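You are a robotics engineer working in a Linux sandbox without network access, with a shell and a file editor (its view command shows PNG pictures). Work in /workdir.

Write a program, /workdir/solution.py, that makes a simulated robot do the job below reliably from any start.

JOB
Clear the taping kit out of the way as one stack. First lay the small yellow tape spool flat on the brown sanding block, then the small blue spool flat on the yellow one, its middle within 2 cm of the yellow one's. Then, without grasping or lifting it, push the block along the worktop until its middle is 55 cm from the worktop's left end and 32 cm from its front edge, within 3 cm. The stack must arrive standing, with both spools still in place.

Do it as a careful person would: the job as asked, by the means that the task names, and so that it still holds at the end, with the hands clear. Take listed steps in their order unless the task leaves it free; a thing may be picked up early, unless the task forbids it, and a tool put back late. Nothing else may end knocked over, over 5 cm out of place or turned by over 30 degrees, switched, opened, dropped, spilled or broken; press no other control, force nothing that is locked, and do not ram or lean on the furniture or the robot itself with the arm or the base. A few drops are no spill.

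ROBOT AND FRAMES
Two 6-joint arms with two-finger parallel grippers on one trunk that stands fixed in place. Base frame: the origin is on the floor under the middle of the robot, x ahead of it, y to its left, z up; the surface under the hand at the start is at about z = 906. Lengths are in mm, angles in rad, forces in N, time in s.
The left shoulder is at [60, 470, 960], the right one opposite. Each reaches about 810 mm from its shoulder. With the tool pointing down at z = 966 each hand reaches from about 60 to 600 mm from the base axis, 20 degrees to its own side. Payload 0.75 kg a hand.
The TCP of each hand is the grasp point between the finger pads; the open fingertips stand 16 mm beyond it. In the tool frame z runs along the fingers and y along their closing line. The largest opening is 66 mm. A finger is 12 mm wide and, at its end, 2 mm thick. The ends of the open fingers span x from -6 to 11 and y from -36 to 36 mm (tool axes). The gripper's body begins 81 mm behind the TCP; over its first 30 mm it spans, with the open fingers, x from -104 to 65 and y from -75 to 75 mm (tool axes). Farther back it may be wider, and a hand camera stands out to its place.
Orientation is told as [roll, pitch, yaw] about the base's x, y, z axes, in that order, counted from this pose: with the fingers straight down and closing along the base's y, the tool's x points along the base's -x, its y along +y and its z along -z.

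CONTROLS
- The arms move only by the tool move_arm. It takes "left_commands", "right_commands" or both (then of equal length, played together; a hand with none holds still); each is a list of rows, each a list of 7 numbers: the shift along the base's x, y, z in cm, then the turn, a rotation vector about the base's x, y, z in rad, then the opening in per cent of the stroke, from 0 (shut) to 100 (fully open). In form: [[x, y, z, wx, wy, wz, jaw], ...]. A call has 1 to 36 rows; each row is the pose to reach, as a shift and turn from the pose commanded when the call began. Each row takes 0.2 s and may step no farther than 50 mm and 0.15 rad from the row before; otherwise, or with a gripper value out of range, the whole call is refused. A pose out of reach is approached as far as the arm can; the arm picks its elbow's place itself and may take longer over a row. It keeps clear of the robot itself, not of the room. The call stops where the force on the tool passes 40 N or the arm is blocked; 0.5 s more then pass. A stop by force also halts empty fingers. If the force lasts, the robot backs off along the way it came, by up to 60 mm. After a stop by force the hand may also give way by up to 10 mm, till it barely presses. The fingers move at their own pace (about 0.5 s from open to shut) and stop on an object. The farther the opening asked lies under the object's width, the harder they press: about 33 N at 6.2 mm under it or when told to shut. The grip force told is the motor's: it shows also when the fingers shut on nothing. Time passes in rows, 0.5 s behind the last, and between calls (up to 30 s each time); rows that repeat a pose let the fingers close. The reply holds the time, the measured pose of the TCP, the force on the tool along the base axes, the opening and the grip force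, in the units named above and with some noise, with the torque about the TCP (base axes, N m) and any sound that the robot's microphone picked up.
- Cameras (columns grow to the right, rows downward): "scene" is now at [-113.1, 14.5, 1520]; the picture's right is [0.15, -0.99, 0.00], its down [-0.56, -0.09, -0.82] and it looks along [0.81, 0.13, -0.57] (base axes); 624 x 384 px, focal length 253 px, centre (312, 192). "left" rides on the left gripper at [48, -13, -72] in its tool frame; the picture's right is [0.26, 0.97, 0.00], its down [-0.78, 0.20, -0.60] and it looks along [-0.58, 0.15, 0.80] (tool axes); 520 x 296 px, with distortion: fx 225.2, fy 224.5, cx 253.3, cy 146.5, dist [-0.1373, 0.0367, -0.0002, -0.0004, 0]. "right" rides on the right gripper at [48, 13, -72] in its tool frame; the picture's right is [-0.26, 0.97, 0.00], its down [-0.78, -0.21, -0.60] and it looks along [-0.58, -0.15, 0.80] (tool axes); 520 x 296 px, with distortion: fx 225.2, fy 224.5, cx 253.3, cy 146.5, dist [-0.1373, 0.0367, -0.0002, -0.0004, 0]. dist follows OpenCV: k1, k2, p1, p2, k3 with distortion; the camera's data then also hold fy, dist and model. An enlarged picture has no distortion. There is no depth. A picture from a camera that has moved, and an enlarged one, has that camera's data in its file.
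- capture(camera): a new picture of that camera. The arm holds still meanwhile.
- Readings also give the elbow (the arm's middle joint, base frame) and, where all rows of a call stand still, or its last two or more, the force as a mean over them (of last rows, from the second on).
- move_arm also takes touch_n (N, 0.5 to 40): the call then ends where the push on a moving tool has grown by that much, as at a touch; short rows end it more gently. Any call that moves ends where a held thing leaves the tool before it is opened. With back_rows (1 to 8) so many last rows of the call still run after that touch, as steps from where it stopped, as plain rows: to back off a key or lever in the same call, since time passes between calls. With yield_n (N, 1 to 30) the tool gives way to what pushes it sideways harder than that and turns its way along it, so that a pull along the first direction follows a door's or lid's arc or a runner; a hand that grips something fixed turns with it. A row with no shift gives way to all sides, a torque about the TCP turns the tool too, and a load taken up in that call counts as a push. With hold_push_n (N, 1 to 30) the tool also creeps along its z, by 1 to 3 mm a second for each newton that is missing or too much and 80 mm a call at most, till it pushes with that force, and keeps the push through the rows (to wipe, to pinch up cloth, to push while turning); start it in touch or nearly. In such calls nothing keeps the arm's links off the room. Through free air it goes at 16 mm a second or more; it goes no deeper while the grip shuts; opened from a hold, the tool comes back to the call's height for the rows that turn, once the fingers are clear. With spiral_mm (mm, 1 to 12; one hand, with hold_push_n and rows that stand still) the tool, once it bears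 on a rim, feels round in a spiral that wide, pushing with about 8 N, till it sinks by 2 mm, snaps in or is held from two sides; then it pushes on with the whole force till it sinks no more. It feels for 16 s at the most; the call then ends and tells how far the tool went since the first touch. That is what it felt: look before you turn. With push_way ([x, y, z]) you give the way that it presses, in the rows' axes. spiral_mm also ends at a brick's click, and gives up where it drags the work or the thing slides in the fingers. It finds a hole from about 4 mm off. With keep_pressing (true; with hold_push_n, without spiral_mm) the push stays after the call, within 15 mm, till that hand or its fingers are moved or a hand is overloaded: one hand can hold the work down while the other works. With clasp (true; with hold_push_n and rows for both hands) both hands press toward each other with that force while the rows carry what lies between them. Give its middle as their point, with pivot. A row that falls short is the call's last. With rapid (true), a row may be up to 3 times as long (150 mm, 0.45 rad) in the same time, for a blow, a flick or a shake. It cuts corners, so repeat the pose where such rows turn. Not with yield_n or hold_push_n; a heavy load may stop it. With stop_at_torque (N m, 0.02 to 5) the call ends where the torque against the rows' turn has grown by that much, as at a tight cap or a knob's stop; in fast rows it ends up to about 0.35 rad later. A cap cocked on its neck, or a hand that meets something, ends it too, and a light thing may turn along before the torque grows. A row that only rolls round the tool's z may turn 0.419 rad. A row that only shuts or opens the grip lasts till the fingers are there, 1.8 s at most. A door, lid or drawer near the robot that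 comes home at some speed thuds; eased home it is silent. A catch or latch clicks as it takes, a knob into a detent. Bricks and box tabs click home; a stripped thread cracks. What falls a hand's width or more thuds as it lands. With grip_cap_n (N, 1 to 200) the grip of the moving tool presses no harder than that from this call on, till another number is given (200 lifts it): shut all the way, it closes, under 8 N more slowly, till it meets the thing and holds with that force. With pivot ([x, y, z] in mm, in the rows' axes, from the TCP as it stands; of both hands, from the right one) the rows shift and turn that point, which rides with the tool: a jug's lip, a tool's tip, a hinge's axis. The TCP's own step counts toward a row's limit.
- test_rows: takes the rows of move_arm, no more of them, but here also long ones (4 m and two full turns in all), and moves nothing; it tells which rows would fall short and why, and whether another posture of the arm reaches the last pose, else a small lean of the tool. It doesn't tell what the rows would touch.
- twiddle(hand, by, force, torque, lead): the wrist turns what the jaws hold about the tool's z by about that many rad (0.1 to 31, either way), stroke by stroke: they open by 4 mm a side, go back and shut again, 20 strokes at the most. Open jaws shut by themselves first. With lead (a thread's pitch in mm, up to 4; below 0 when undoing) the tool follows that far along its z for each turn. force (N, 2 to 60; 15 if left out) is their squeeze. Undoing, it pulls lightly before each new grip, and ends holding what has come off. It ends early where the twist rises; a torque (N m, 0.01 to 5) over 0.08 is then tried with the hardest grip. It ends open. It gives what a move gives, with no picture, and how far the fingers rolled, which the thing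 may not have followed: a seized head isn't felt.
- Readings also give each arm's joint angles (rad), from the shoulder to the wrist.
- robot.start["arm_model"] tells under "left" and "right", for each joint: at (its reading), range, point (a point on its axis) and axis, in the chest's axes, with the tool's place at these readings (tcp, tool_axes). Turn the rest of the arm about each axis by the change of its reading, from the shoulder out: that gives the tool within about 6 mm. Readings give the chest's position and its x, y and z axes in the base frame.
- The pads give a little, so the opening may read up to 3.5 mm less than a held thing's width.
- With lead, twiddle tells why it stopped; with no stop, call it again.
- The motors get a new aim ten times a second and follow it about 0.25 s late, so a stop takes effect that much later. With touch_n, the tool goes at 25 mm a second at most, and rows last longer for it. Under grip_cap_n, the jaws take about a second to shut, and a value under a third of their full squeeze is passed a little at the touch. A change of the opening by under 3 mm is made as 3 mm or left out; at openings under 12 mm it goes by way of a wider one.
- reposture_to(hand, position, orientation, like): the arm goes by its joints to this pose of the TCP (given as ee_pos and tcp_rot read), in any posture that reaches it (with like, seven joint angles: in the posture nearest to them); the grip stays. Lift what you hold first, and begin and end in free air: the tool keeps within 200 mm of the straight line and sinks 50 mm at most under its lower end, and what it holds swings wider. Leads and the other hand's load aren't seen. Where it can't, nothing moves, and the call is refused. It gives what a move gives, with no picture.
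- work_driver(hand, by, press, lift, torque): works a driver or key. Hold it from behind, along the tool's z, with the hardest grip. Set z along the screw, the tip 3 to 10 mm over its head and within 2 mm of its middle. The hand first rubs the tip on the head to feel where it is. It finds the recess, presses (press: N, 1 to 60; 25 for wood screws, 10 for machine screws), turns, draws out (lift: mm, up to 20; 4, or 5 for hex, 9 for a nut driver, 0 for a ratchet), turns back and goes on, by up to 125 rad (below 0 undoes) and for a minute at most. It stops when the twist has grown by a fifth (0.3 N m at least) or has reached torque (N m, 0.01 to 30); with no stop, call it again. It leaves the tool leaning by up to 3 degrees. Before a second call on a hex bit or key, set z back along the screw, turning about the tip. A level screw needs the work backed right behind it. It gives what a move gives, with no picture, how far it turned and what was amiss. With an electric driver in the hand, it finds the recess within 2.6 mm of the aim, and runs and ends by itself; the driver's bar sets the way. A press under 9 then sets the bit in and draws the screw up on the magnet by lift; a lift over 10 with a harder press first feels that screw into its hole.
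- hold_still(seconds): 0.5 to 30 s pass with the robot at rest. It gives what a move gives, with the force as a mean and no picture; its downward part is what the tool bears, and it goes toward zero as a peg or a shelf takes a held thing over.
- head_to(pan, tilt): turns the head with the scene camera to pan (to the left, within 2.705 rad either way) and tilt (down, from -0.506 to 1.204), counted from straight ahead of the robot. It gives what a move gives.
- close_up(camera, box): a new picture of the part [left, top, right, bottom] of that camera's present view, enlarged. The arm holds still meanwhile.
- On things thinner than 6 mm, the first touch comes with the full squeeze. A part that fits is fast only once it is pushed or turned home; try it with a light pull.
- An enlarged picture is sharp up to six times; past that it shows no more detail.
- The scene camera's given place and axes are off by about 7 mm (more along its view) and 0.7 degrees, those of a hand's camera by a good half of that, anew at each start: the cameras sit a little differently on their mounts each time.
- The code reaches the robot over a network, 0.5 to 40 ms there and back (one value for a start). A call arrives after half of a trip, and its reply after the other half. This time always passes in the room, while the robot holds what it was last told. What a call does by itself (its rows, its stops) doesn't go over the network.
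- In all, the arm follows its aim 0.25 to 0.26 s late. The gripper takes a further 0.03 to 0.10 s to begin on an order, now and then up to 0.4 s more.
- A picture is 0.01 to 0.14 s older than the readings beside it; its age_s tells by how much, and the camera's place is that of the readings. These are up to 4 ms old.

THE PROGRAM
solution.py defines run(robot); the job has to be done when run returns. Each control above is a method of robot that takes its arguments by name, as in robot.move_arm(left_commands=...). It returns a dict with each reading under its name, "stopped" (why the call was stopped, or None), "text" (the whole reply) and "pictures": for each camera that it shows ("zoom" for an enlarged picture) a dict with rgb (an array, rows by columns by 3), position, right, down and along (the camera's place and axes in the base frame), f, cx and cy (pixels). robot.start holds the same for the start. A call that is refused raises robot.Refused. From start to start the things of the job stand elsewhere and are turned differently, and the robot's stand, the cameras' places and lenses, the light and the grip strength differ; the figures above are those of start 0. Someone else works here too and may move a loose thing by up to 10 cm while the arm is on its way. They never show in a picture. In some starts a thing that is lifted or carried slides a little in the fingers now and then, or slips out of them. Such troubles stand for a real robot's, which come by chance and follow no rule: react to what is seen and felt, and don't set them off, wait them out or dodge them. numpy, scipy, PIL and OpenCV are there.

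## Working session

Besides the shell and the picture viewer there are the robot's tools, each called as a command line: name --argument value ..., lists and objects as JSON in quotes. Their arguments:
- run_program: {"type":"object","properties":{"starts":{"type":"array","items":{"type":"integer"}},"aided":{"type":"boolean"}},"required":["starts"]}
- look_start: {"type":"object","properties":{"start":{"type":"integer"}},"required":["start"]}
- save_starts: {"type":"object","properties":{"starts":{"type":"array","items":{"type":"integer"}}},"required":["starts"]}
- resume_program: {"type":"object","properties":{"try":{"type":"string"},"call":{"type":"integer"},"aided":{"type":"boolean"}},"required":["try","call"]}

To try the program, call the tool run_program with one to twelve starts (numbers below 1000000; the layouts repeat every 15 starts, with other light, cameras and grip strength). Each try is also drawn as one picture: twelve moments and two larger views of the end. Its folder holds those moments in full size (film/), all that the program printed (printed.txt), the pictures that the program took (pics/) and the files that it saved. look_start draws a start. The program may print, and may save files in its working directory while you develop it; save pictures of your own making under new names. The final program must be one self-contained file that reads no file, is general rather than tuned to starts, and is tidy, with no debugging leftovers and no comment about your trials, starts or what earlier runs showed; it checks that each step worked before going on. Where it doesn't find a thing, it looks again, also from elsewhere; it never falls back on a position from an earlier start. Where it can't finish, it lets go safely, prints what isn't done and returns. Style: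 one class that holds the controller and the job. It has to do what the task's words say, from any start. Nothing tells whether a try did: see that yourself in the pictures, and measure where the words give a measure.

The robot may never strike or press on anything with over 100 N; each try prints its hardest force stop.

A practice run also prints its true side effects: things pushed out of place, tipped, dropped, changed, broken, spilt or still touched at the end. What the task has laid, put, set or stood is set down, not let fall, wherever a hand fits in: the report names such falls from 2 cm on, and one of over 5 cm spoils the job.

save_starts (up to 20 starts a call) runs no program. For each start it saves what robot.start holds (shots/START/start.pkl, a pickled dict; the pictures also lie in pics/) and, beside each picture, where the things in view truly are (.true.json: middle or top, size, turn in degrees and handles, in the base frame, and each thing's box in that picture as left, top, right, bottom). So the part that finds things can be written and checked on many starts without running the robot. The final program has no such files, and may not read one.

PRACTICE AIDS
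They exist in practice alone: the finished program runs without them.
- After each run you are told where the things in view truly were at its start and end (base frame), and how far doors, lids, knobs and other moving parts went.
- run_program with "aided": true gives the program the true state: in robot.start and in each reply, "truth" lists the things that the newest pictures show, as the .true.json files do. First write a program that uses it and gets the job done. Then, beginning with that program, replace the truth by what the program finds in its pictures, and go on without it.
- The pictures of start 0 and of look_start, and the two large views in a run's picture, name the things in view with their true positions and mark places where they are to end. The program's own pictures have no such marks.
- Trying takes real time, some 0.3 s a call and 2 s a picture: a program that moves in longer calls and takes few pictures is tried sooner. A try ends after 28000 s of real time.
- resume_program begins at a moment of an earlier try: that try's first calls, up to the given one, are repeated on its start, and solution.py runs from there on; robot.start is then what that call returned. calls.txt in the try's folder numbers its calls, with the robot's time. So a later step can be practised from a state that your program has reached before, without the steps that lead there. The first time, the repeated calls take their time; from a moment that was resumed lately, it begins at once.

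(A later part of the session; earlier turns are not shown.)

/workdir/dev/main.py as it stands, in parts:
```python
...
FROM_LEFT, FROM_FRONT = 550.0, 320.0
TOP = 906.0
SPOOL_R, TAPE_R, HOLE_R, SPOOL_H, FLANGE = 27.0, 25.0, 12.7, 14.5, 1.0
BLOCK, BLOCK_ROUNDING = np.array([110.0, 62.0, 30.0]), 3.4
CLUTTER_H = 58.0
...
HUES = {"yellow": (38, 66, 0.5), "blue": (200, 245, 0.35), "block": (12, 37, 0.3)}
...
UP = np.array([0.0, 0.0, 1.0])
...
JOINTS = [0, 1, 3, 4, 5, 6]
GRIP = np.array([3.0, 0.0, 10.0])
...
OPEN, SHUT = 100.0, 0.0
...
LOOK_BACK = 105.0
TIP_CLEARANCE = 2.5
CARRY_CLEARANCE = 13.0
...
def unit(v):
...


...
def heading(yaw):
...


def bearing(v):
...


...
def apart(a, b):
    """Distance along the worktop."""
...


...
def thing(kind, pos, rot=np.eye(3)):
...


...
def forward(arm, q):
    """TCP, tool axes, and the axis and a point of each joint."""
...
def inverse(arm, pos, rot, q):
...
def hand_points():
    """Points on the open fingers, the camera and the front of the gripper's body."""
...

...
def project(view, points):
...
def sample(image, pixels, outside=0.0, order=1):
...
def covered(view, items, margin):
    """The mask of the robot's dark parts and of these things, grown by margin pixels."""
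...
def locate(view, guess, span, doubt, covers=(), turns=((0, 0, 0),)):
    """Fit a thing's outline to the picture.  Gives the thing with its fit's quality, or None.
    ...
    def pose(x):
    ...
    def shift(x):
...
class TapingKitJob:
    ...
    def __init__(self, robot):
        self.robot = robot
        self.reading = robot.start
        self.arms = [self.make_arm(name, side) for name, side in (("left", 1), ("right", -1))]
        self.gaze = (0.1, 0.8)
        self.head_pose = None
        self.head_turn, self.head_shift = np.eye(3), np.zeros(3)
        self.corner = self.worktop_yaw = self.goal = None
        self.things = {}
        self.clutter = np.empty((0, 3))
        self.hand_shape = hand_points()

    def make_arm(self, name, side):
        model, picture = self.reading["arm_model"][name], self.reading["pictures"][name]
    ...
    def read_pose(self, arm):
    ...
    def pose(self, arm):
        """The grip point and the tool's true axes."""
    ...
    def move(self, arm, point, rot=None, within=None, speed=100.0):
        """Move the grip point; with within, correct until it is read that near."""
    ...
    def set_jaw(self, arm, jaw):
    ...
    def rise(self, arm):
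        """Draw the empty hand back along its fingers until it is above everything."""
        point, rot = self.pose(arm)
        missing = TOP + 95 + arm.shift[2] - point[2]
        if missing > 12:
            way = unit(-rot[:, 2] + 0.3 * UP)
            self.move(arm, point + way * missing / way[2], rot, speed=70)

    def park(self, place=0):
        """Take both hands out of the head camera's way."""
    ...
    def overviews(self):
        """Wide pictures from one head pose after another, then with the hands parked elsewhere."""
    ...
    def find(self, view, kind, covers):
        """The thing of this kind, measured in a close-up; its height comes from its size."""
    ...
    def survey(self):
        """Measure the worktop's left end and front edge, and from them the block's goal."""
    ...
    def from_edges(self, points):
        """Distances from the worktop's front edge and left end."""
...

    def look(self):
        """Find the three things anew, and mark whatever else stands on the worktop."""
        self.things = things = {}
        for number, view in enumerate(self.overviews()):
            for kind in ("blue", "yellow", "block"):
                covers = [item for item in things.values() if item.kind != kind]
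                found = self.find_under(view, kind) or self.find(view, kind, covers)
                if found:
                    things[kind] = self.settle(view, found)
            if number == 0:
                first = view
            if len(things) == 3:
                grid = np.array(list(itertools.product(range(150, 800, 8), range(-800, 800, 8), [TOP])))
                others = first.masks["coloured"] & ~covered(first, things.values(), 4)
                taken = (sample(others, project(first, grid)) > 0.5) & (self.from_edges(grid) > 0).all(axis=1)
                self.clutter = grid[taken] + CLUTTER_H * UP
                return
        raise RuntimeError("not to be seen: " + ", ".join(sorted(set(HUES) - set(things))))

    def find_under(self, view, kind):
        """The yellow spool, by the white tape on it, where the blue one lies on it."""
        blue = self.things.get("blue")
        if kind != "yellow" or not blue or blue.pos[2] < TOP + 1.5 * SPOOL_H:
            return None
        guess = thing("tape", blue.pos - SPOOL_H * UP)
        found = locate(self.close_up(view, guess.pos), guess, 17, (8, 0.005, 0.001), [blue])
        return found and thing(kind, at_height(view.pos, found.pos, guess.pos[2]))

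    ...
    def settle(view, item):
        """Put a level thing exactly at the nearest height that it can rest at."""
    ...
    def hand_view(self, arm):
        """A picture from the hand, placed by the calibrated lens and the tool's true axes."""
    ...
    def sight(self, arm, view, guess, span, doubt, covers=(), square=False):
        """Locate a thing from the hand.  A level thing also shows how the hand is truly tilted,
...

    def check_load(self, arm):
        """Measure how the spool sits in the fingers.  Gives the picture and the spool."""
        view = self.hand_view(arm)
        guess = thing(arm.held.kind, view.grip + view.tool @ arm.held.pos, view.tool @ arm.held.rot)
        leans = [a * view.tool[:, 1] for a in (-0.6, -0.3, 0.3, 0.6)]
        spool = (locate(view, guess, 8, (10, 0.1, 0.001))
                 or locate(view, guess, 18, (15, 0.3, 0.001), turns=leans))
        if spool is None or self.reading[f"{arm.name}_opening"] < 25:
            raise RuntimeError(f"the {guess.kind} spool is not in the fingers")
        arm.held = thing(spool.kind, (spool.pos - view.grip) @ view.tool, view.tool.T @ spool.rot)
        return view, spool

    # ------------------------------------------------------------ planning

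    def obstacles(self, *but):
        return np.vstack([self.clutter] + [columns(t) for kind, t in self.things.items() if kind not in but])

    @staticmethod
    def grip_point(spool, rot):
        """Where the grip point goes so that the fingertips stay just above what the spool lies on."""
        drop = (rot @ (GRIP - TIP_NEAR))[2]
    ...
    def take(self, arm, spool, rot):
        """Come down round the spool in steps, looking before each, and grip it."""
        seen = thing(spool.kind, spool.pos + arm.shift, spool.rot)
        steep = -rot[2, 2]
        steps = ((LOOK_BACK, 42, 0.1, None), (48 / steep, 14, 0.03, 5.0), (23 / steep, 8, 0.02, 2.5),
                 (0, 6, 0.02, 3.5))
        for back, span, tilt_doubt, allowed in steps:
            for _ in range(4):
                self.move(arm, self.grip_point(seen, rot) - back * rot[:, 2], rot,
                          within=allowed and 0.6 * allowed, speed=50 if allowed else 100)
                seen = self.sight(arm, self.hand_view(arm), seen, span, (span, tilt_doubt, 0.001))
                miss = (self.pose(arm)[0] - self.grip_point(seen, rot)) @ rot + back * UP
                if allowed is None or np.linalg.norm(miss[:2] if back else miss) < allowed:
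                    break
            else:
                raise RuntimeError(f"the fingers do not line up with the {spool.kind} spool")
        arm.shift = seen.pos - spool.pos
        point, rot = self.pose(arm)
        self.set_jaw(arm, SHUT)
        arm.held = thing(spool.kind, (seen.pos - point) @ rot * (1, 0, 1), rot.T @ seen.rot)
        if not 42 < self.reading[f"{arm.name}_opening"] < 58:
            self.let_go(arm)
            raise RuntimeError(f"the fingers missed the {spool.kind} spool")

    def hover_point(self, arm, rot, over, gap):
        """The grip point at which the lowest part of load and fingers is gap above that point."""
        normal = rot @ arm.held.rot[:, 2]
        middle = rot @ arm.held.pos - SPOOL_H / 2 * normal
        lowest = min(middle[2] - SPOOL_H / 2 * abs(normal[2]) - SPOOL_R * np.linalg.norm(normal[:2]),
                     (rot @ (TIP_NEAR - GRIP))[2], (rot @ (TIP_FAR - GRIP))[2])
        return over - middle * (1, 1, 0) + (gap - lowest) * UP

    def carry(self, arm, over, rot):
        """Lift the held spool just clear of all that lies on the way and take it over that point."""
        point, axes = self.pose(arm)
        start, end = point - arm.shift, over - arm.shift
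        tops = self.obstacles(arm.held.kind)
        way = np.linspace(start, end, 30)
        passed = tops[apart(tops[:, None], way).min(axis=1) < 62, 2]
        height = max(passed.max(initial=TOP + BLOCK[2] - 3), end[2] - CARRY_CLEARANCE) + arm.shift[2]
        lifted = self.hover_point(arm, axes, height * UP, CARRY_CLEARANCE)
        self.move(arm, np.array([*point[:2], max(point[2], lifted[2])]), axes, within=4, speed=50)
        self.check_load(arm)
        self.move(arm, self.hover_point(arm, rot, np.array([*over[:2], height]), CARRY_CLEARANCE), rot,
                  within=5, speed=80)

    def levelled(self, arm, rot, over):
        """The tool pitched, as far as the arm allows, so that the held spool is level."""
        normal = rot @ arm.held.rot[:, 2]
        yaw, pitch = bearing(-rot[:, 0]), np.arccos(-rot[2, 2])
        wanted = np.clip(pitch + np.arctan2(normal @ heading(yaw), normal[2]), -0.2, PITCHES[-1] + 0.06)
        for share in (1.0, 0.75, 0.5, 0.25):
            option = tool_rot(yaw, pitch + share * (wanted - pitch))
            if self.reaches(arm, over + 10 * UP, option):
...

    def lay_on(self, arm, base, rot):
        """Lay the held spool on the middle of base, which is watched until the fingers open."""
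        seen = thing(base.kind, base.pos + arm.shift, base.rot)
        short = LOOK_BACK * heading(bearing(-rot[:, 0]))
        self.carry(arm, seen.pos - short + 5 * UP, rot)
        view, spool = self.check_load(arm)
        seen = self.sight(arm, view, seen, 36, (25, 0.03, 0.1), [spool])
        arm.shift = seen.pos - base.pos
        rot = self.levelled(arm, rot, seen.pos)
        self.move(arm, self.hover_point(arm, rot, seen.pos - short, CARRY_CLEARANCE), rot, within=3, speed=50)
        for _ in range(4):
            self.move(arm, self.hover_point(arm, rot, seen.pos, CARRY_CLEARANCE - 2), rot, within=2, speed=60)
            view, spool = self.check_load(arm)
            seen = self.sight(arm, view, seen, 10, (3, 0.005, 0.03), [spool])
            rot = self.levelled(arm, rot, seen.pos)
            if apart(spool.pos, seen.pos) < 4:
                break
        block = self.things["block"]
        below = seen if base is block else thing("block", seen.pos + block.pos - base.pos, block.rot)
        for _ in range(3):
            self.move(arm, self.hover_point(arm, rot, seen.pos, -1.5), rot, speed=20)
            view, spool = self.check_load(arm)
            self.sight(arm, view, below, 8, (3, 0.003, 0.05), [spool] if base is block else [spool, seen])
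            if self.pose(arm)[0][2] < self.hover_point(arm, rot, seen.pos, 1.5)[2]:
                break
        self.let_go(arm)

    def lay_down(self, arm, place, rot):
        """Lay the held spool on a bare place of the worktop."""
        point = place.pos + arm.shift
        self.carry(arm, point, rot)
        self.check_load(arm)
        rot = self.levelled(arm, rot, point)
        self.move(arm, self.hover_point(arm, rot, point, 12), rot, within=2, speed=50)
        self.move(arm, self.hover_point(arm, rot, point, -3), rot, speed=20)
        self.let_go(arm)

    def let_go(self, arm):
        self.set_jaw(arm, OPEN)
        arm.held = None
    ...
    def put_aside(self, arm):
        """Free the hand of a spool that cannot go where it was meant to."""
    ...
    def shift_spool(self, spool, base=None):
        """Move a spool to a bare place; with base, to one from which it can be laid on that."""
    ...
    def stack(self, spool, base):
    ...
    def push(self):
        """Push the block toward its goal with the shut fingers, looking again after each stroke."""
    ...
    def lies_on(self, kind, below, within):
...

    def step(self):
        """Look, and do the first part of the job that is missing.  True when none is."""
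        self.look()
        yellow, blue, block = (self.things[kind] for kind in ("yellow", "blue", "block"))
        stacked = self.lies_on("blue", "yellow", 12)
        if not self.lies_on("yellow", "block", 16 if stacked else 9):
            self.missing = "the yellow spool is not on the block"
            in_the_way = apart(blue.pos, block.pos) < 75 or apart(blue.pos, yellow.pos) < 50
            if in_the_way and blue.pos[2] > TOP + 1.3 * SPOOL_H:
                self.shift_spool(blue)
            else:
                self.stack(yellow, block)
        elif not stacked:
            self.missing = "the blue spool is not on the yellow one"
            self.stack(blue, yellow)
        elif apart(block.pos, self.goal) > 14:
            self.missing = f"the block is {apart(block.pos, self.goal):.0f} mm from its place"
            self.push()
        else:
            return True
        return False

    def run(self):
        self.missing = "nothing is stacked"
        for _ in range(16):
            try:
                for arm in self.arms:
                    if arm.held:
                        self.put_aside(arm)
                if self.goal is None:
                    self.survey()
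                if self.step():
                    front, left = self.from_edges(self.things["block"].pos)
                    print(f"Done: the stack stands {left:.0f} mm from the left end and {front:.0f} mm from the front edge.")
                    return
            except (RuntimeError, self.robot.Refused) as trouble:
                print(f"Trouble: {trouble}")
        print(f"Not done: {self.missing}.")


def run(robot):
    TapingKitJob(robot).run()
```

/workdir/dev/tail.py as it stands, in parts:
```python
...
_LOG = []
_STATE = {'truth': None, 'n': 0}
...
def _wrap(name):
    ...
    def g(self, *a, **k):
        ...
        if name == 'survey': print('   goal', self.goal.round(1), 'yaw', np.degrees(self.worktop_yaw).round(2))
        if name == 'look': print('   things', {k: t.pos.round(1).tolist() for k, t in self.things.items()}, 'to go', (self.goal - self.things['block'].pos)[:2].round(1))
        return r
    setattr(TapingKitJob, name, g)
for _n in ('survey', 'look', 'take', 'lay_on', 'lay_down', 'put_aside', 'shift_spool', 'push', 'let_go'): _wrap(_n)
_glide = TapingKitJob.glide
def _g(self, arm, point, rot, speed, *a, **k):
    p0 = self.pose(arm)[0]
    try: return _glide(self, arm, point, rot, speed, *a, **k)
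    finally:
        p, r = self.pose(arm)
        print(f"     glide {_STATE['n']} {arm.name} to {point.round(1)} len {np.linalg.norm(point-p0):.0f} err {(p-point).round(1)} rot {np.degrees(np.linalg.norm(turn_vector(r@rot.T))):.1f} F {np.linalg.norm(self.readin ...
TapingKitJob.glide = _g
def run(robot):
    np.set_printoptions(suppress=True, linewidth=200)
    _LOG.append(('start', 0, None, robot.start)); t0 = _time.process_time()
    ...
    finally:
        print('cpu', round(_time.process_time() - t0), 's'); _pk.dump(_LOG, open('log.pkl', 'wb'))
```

View /workdir/dev/a.png

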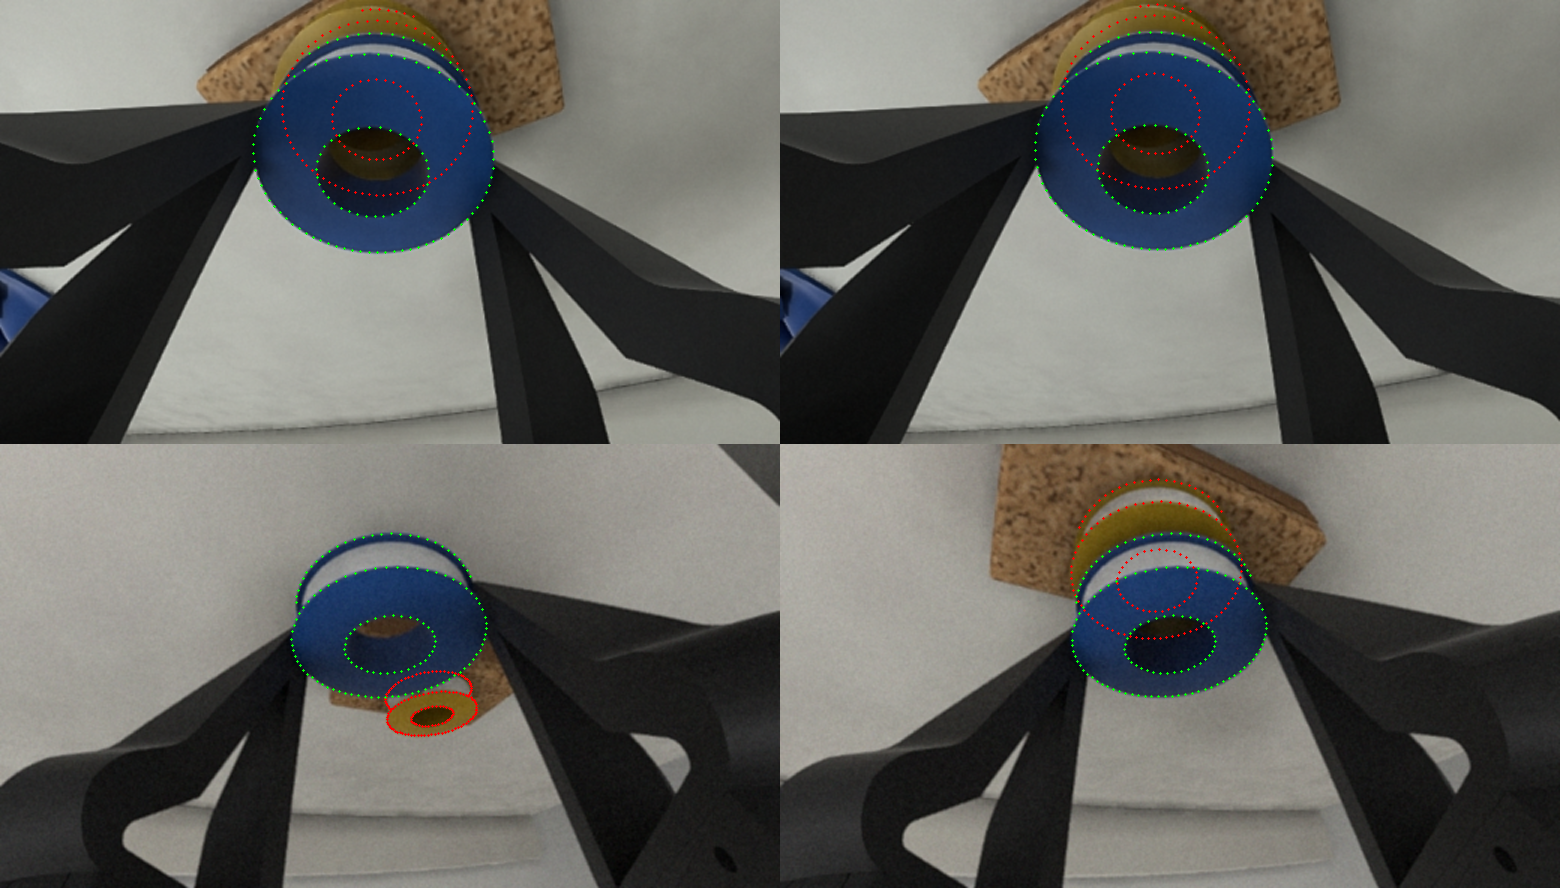

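```bash
cd /workdir && awk '/^> take call 35/,/^> look call 63/' runs/008_start8/printed.txt | cut -c1-180; echo; awk '/^> take call 64/,/^> look call 95/' runs/008_start1/printed.txt | cut -c1-180
```

```text
> take call 35 t 52.8 left yellow yaw -58 pitch 0.42
     glide 36 left to [ 368.7  -21.1 1012. ] len 522 err [ 3.4  1.1 -2.3] rot 0.4 F 25 open 66.0
   locate fingers pic37 span 15: [-1.6 -3.2  0.4] d [-1.6 -3.2  0.4] tilt [0. 0.] yaw 0.0 q 0.83
   locate yellow pic37 span 42: [387.5 -59.7 921.5] d [-4.  -2.4  1. ] tilt [0.8 1.1] yaw 85.4 q 0.98
     glide 38 left to [377.4 -39.9 964.7] len 50 err [-0.4  0.7 -2.3] rot 0.6 F 8 open 66.0
   locate yellow pic39 span 14: [388.8 -57.1 920.5] d [-0.   0.9 -0.5] tilt [-0.2  0.4] yaw 85.4 q 0.99
     glide 40 left to [383.2 -48.1 939. ] len 26 err [-1.2  1.3 -0.3] rot 0.3 F 5 open 66.0
     glide 41 left to [383.2 -48.1 939. ] len 2 err [ 2.4 -2.3  2.2] rot 0.7 F 23 open 66.0
     glide 42 left to [383.2 -48.1 939. ] len 4 err [ 0.6  2.1 -2.1] rot 0.7 F 13 open 66.0
     glide 43 left to [383.2 -48.1 939. ] len 3 err [-2.  -0.5 -2. ] rot 0.4 F 27 open 66.0
   locate yellow pic44 span 8: [388.8 -56.9 921. ] d [ 0.2 -0.1  0.6] tilt [-0.1  0.1] yaw 85.4 q 0.98
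     glide 45 left to [383.3 -48.2 939.6] len 3 err [ 0.4 -0.2  0.8] rot 0.4 F 19 open 66.0
   locate yellow pic46 span 8: [388.8 -56.6 921. ] d [ 0.   0.3 -0. ] tilt [0.  0.1] yaw 85.4 q 0.99
     glide 47 left to [388.8 -56.6 916.6] len 26 err [ 0.1 -0.   3.4] rot 0.4 F 21 open 66.0
     glide 48 left to [388.8 -56.6 916.6] len 3 err [ 1.8 -1.3  0.4] rot 0.4 F 25 open 66.0
     glide 49 left to [388.8 -56.6 916.6] len 2 err [-0.6  1.3 -1.1] rot 0.6 F 26 open 65.8
   locate yellow pic50 span 6: [388.6 -56.1 921.4] d [-0.2  0.5  0.4] tilt [-0.1  0. ] yaw 85.4 q 0.98
      truth 51 [('thread', [388.0, -56.0, 914.0], 0, ''), ('sandin', [450.0, 100.0, 921.0], 0, -90.0), ('thread', [377.0, 379.0, 913.0], 0, '')]
> lay_on call 51 t 72.6 left block yaw -43 pitch 0.42
      truth 52 [('thread', [389.0, -57.0, 955.0], 0, ''), ('sandin', [450.0, 100.0, 921.0], 0, -90.0), ('thread', [377.0, 379.0, 913.0], 0, '')]
     glide 52 left to [385.  -55.6 958.6] len 43 err [ 1.1 -1.3 -1.6] rot 0.4 F 9 open 52.4
   locate yellow pic53 span 8: [387.7 -58.2 962.9] d [ 0.6 -0.6  0.3] tilt [-0.4 -0.1] yaw 84.9 q 0.95
      truth 54 [('thread', [375.0, 173.0, 957.0], 1, ''), ('sandin', [450.0, 100.0, 921.0], 0, -90.0), ('thread', [377.0, 379.0, 913.0], 0, '')]
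     glide 54 left to [372.6 172.3 958.5] len 230 err [0.  1.  0.5] rot 0.2 F 16 open 52.4
   locate yellow pic55 span 8: [374.6 172.6 965. ] d [ 0.  -0.1  0. ] tilt [-0.6  0.5] yaw 99.2 q 0.89
   locate block pic55 span 36: [449.9 101.5 936.9] d [-0.4  2.5  0. ] tilt [-0.1 -0.2] yaw 91.7 q 1.00
      truth 56 [('thread', [376.0, 175.0, 958.0], 0, ''), ('sandin', [450.0, 100.0, 921.0], 0, -90.0), ('thread', [377.0, 379.0, 913.0], 0, '')]
     glide 56 left to [372.1 174.8 958.4] len 2 err [1.3 0.7 2.4] rot 0.5 F 13 open 52.4
      truth 57 [('thread', [450.0, 102.0, 954.0], 1, ''), ('sandin', [450.0, 100.0, 921.0], 0, -90.0), ('thread', [377.0, 379.0, 913.0], 0, '')]
     glide 57 left to [448.4 102.6 956.4] len 105 err [-1.1 -0.4 -0.1] rot 0.2 F 18 open 52.4
   locate yellow pic58 span 8: [449.  101.6 962. ] d [-0.2  0.2  0.1] tilt [ 0.  -0.4] yaw 99.2 q 0.82
   locate block pic58 span 10: [448.3  99.3 936.5] d [-1.7 -2.1 -0.6] tilt [0. 0.] yaw 91.2 q 1.00
      truth 59 [('thread', [450.0, 99.0, 943.0], 0, ''), ('sandin', [450.0, 99.0, 921.0], 0, -90.0), ('thread', [377.0, 379.0, 913.0], 0, '')]
     glide 59 left to [446.9 100.3 943.2] len 13 err [ 0.5 -1.   2.5] rot 0.3 F 13 open 52.4
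   locate yellow pic60 span 8: [449.1  98.8 951.6] d [-0.2  0.1  0.2] tilt [0.2 0. ] yaw 99.3 q 0.86
   locate block pic60 span 8: [448.8  98.7 936.2] d [ 0.6 -0.6 -0.3] tilt [0. 0.] yaw 91.2 q 0.98
> let_go call 60 t 84.4 left
      truth 61 [('thread', [447.0, 96.0, 943.0], 0, ''), ('sandin', [447.0, 95.0, 921.0], 0, -90.0), ('thread', [377.0, 379.0, 913.0], 0, '')]
     glide 62 left to [443.9 102.9 969.9] len 25 err [-0.9 -0.5 -4.8] rot 0.5 F 9 open 66.0
     glide 63 left to [ 434.5  110.7 1002.1] len 39 err [ 0.1 -0.5 -0. ] rot 0.2 F 9 open 66.0
> look call 63 t 88.4

> take call 64 t 81.0 right blue yaw 59 pitch 0.30
     glide 65 right to [ 341.4   -9.5 1015.4] len 488 err [ 2.9 -0.7 -8.1] rot 1.3 F 28 open 66.0
   locate blue pic66 span 42: [362.   13.7 921.2] d [ 4.6 -3.4  1.4] tilt [0.2 0.5] yaw 94.6 q 0.97
     glide 67 right to [354.7   1.7 964.8] len 45 err [-1.  -0.9  0.2] rot 0.5 F 5 open 66.0
   locate blue pic68 span 14: [363.3  14.  921.4] d [ 0.9 -0.4 -0.1] tilt [-0.3 -0.4] yaw 94.6 q 0.97
     glide 69 right to [359.4   7.6 939.6] len 27 err [ 1.5  0.6 -0.5] rot 0.4 F 5 open 66.0
     glide 70 right to [359.4   7.6 939.6] len 2 err [ 1.3  0.1 -2.1] rot 0.2 F 12 open 66.0
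     glide 71 right to [359.4   7.6 939.6] len 2 err [-2.8 -0.3 -0.7] rot 0.6 F 14 open 66.0
     glide 72 right to [359.4   7.6 939.6] len 3 err [2.1 1.2 0.6] rot 0.6 F 20 open 66.0
   locate blue pic73 span 8: [363.4  12.9 921. ] d [ 0.4 -0.8 -0.3] tilt [-0.1 -0.2] yaw 94.6 q 0.98
     glide 74 right to [359.7   6.7 939.3] len 3 err [-0.  -1.5  0.6] rot 0.3 F 29 open 66.0
     glide 75 right to [359.7   6.7 939.3] len 2 err [-0.7  0.5  2.5] rot 0.4 F 26 open 66.0
     glide 76 right to [359.7   6.7 939.3] len 3 err [ 0.7 -0.   0.9] rot 0.2 F 13 open 66.0
   locate blue pic77 span 8: [363.3  12.9 921.1] d [-0.1  0.1  0.1] tilt [0. 0.] yaw 94.6 q 0.99
     glide 78 right to [363.3  12.9 916.4] len 25 err [-1.8 -1.1 -1. ] rot 0.5 F 6 open 66.0
     glide 79 right to [363.3  12.9 916.4] len 2 err [ 0.   0.4 -1.5] rot 0.4 F 18 open 66.0
   locate blue pic80 span 6: [363.2  12.9 921.3] d [-0.1 -0.1  0.2] tilt [-0.2 -0. ] yaw 94.6 q 1.00
      truth 81 [('thread', [398.0, -98.0, 943.0], 0, ''), ('sandin', [400.0, -100.0, 921.0], 0, -90.0), ('thread', [359.0, 23.0, 914.0], 0, '')]
> lay_on call 81 t 102.1 right yellow yaw 48 pitch 0.30
      truth 82 [('thread', [398.0, -98.0, 943.0], 0, ''), ('sandin', [400.0, -100.0, 921.0], 0, -90.0), ('thread', [358.0, 20.0, 967.0], 1, '')]
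     glide 82 right to [365.1  14.9 972.8] len 57 err [ 0.1 -2.1 -3.5] rot 0.7 F 9 open 52.2
      truth 83 [('thread', [398.0, -98.0, 943.0], 0, ''), ('sandin', [400.0, -100.0, 921.0], 0, -90.0), ('thread', [359.0, 24.0, 975.0], 2, '')]
     glide 83 right to [365.1  14.9 972.8] len 4 err [0.2 1.8 4.8] rot 0.4 F 12 open 52.2
      truth 84 [('thread', [398.0, -98.0, 943.0], 0, ''), ('sandin', [400.0, -100.0, 921.0], 0, -90.0), ('thread', [357.0, 22.0, 967.0], 1, '')]
     glide 84 right to [365.1  14.9 972.8] len 5 err [-1.5 -0.  -3.4] rot 0.3 F 30 open 52.2
   locate blue pic85 span 8: [362.1  11.2 974.7] d [-2.  -3.4 -1. ] tilt [-0.4 -1. ] yaw 94.6 q 0.97
      truth 86 [('thread', [398.0, -98.0, 943.0], 0, ''), ('sandin', [400.0, -100.0, 921.0], 0, -90.0), ('thread', [332.0, -181.0, 974.0], 4, '')]
     glide 86 right to [ 336.7 -183.6  973.9] len 200 err [-0.2 -2.1  2.2] rot 0.4 F 18 open 52.2
   locate blue pic87 span 8: [ 333.6 -189.5  980.1] d [-0.6 -0.7 -1.5] tilt [-2.4 -2.7] yaw 84.1 q 0.95
   locate yellow pic87 span 36: [ 399.5 -104.2  948.7] d [-4.8  4.9 -2.6] tilt [0.5 0.2] yaw 86.0 q 0.94
      truth 88 [('thread', [398.0, -98.0, 943.0], 0, ''), ('sandin', [400.0, -100.0, 921.0], 0, -90.0), ('thread', [328.0, -173.0, 971.0], 0, '')]
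     glide 88 right to [ 332.6 -178.1  972.8] len 9 err [-1.   0.2  1.3] rot 0.4 F 16 open 52.2
      truth 89 [('thread', [398.0, -98.0, 943.0], 0, ''), ('sandin', [400.0, -100.0, 921.0], 0, -90.0), ('thread', [397.0, -95.0, 968.0], 0, '')]
     glide 89 right to [ 403.1 -100.3  970.8] len 106 err [-1.1  0.2  0.8] rot 0.2 F 23 open 52.2
   locate blue pic90 span 8: [ 399.2 -103.8  975.9] d [-0.  -0.   0.1] tilt [0.2 0.2] yaw 83.5 q 0.97
   locate yellow pic90 span 10: [ 401.2 -107.3  950.1] d [ 1.4 -3.1  0.7] tilt [-0. -0.] yaw 86.0 q 0.83
      truth 91 [('thread', [398.0, -98.0, 943.0], 0, ''), ('sandin', [400.0, -100.0, 921.0], 0, -90.0), ('thread', [401.0, -97.0, 958.0], 0, '')]
     glide 91 right to [ 404.6 -103.4  959. ] len 13 err [2.4 1.1 2.5] rot 0.5 F 22 open 52.2
   locate blue pic92 span 8: [ 404.  -105.5  965.8] d [0.1 0.  0.1] tilt [-0.2 -0.2] yaw 83.5 q 0.97
   locate block pic92 span 8: [ 402.2 -108.6  935.5] d [ 0.8 -0.2 -0.1] tilt [-0. -0.] yaw 91.9 q 0.95
> let_go call 92 t 116.0 right
     glide 94 right to [ 404.  -105.5  981.7] len 25 err [ 2.9 -0.9 -2.1] rot 0.6 F 10 open 66.0
     glide 95 right to [ 404.4 -109.2  999.9] len 21 err [0.1 0.4 0.5] rot 0.4 F 10 open 66.0
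> look call 95 t 120.1
```

```bash
cd /workdir && python - <<'E'
s=open('dev/main.py').read()
def rep(a,b):
    global s
    assert s.count(a)==1,(s.count(a),a)
    s=s.replace(a,b)
def between(a,b,new):
    global s
    i=s.index(a); j=s.index(b,i)
    s=s[:i]+new+s[j:]
rep("TIP_CLEARANCE = 2.5","TIP_CLEARANCE = 3.0")
rep("""        self.hand_shape = hand_points()
""","""        self.hand_shape = hand_points()
        self.missing = "nothing is stacked"
""")
between("    def look(self):","    def find_under",'''    def look(self):
        """Find the three things anew, and mark whatever else stands on the worktop."""
        self.things = things = {}
        views = []
        for view in self.overviews():
            views.append(view)
            for kind in ("blue", "yellow", "block"):
                covers = [item for item in things.values() if item.kind != kind]
                found = self.find_under(view, kind) or self.find(view, kind, covers)
                if found:
                    things[kind] = self.settle(view, found)
            if len(things) == 3:
                break
        grid = np.array(list(itertools.product(range(150, 800, 8), range(-800, 800, 8), [TOP])))
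        others = views[0].masks["coloured"] & ~covered(views[0], things.values(), 4)
        taken = (sample(others, project(views[0], grid)) > 0.5) & (self.from_edges(grid) > 0).all(axis=1)
        self.clutter = grid[taken] + CLUTTER_H * UP

''')
between("    def check_load(self, arm):","    # ------------------------------------------------------------ planning",'''    def holds(self, arm):
        return 25 < self.reading[f"{arm.name}_opening"] < 58

    def check_load(self, arm):
        """Measure how the spool sits in the fingers.  Gives the picture and the spool."""
        if not self.holds(arm):
            raise RuntimeError(f"the {arm.held.kind} spool is not in the fingers")
        view = self.hand_view(arm)
        guess = thing(arm.held.kind, view.grip + view.tool @ arm.held.pos, view.tool @ arm.held.rot)
        leans = [a * view.tool[:, 1] for a in (-0.6, -0.3, 0, 0.3, 0.6)]
        spool = (locate(view, guess, 8, (10, 0.1, 0.001))
                 or locate(view, guess, 18, (15, 0.3, 0.001), turns=leans) or guess)
        arm.held = thing(spool.kind, (spool.pos - view.grip) @ view.tool, view.tool.T @ spool.rot)
        return view, spool

''')
rep('''"""Come down round the spool in steps, looking before each, and grip it."""''','''"""Come down round the spool in steps, looking before each, grip it and lift it off."""''')
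between("        if not 42 < self.reading","    def hover_point",'''        if not self.holds(arm):
            raise RuntimeError(f"the fingers missed the {spool.kind} spool")
        self.move(arm, point + (CARRY_CLEARANCE + 5) * UP, rot, speed=40)
        self.check_load(arm)

''')
between("    def carry(self","    def levelled",'''    def carry(self, arm, over, rot):
        """Take the held spool over that point, just clear of all that lies on the way."""
        point, axes = self.pose(arm)
        tops = self.obstacles(arm.held.kind) + arm.shift
        passed = tops[apart(tops[:, None], np.linspace(point, over, 30)).min(axis=1) < 62, 2]
        cleared = point[2] - self.hover_point(arm, axes, 0 * UP, CARRY_CLEARANCE)[2]
        height = passed.max(initial=max(cleared, TOP + arm.shift[2] + 6))
        if height > cleared + 4:
            self.move(arm, point + (height - cleared) * UP, axes, within=6, speed=50)
        self.move(arm, self.hover_point(arm, rot, np.array([*over[:2], height]), CARRY_CLEARANCE), rot,
                  within=6, speed=80)

''')
between("    def lay_on(self","    def lay_down",'''    def lay_on(self, arm, base, rot):
        """Lay the held spool on the middle of base.

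        Base is looked at from a little short of it.  Nearer, the load hides the yellow spool, so
        the block is watched until the fingers open.
        """
        short = LOOK_BACK * heading(bearing(-rot[:, 0]))
        seen = thing(base.kind, base.pos + arm.shift, base.rot)
        self.carry(arm, seen.pos - short, rot)
        self.move(arm, self.hover_point(arm, rot, seen.pos - short, CARRY_CLEARANCE - 3), rot, speed=50)
        view, spool = self.check_load(arm)
        aim = self.sight(arm, view, seen, 36, (25, 0.03, 0.1), [spool]).pos
        arm.shift = aim - base.pos
        block = self.things["block"]
        seen, offset = thing("block", block.pos + arm.shift, block.rot), base.pos - block.pos

        def watch(span, doubt):
            view, spool = self.check_load(arm)
            covers = [spool] if base is block else [spool, thing(base.kind, seen.pos + offset)]
            return self.sight(arm, view, seen, span, doubt, covers), spool

        rot = self.levelled(arm, rot, aim)
        self.move(arm, self.hover_point(arm, rot, aim - short, CARRY_CLEARANCE), rot, within=4, speed=50)
        for _ in range(4):
            self.move(arm, self.hover_point(arm, rot, aim, CARRY_CLEARANCE - 2), rot, within=3, speed=60)
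            seen, spool = watch(12, (5, 0.005, 0.06))
            aim = seen.pos + offset
            rot = self.levelled(arm, rot, aim)
            if apart(spool.pos, aim) < 4.5:
                break
        for gap in (0.0, -1.0, -2.0):
            self.move(arm, self.hover_point(arm, rot, aim, gap), rot, speed=20)
            seen, spool = watch(8, (3, 0.003, 0.03))
            aim = seen.pos + offset
            if self.pose(arm)[0][2] < self.hover_point(arm, rot, aim, 2.5)[2]:
                break
        self.let_go(arm)

''')
rep('''        self.move(arm, self.hover_point(arm, rot, point, 12), rot, within=2, speed=50)
        self.move(arm, self.hover_point(arm, rot, point, -3), rot, speed=20)''','''        self.move(arm, self.hover_point(arm, rot, point, 12), rot, within=3, speed=50)
        self.move(arm, self.hover_point(arm, rot, point, -2), rot, speed=20)''')
rep('''        point, rot = self.pose(arm)
        if self.reading[f"{arm.name}_opening"] < 25:
            self.move(arm, point + 40 * unit(UP - rot[:, 2]), rot, speed=50)
            arm.held = None
            return
''','''        self.set_jaw(arm, SHUT)
        point, rot = self.pose(arm)
        if not self.holds(arm):
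            return self.let_go(arm)
        self.move(arm, point + 10 * UP, rot, speed=40)
''')
between("    def step(self):","def run(robot):",'''    def step(self):
        """Look, and do the first part of the job that is missing.  True when none is."""
        self.look()
        yellow, blue, block = (self.things.get(kind) for kind in ("yellow", "blue", "block"))
        blue_raised = blue and blue.pos[2] > TOP + 1.3 * SPOOL_H
        if block and blue_raised and not yellow:
            self.missing = "the yellow spool is not to be seen under the blue one"
            self.shift_spool(blue)
            return False
        if not (yellow and blue and block):
            raise RuntimeError("not to be seen: " + ", ".join(sorted(set(HUES) - set(self.things))))
        stacked = self.lies_on("blue", "yellow", 12)
        if not self.lies_on("yellow", "block", 16 if stacked else 9):
            self.missing = "the spools are not stacked on the block, and it is not pushed"
            if blue_raised and (apart(blue.pos, block.pos) < 75 or apart(blue.pos, yellow.pos) < 50):
                self.shift_spool(blue)
            else:
                self.stack(yellow, block)
        elif not stacked:
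            self.missing = "the blue spool is not on the yellow one, and the block is not pushed"
            self.stack(blue, yellow)
        elif apart(block.pos, self.goal) > 13:
            self.missing = f"the block was last seen {apart(block.pos, self.goal):.0f} mm from its place"
            self.push()
        else:
            return True
        return False

    def attempt(self, action):
        try:
            return action()
        except (RuntimeError, self.robot.Refused) as trouble:
            print(f"Trouble: {trouble}.")
            return False

    def free_hands(self):
        for arm in self.arms:
            if arm.held:
                self.put_aside(arm)
        self.park()

    def work(self):
        self.free_hands()
        if self.goal is None:
            self.survey()
        return self.step()

    def run(self):
        if any(self.attempt(self.work) for _ in range(ROUNDS)):
            front, left = self.from_edges(self.things["block"].pos)
            print(f"Done: the stack stands {left:.0f} mm from the left end and {front:.0f} mm from the front.")
        else:
            self.attempt(self.free_hands)
            print(f"Not done: {self.missing}.")


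''')
rep("TOP = 906.0\n","ROUNDS = 20\nTOP = 906.0\n")
open('dev/main.py','w').write(s)

t=open('dev/tail.py').read()
t=t.replace("""    p0 = self.pose(arm)[0]
""","""    p0 = self.pose(arm)[0]; q0 = np.array(self.reading[f"{arm.name}_joint angles"])[JOINTS]; d0 = arm.drag.copy()
    q0 = inverse(arm, *self.read_pose(arm), q0)
""").replace("""        p, r = self.pose(arm)
""","""        p, r = self.pose(arm)
        q1 = inverse(arm, *self.read_pose(arm), np.array(self.reading[f"{arm.name}_joint angles"])[JOINTS]); ax = rot @ arm.twist.T
        qt = inverse(arm, point - ax @ GRIP, ax, q1); pts = forward(arm, qt)[3]
        _LOG.append(('glide', _STATE['n'], arm.name, q0, qt, q1, d0, arm.drag.copy(), 0.6 * apart(pts[4], pts[1]) + 0.4 * apart(pts[2], pts[1]) + 15, speed, p - point))
""").replace("""        if name == 'look': print('   things', {k: t.pos.round(1).tolist() for k, t in self.things.items()}, 'to go', (self.goal - self.things['block'].pos)[:2].round(1))
""","""        if name == 'look':
            print('   things', {k: t.pos.round(1).tolist() for k, t in self.things.items()}, 'to go', 'block' in self.things and (self.goal - self.things['block'].pos)[:2].round(1))
            _LOG.append(('look', _STATE['n'], {k: vars(t).copy() for k, t in self.things.items()}, self.goal))
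""").replace("""        print('cpu', round""","""        print('\\n' * 1 + '.' * 1500 + '\\ncpu', round""")
open('dev/tail.py','w').write(t)
E
cat dev/main.py dev/tail.py > solution.py && python -c "import solution" && cat > dev/sum.sh <<'E'
#!/bin/bash
for d in /workdir/runs/$1_start*; do echo "== $(basename $d) $(grep -c '^> look' $d/printed.txt) looks, $(grep -c '^> shift' $d/printed.txt) shifts, $(grep -c 'glide' $d/printed.txt) glides; $(grep -m1 'to go' $d/printed.txt | sed 's/.*to go/to go/')"; grep -E "Trouble|STOP|Done|Not done|: None|Error|line " $d/printed.txt | cut -c1-190 | head -${2:-12}; done
E
chmod +x dev/sum.sh
```

```text
(no output)
```

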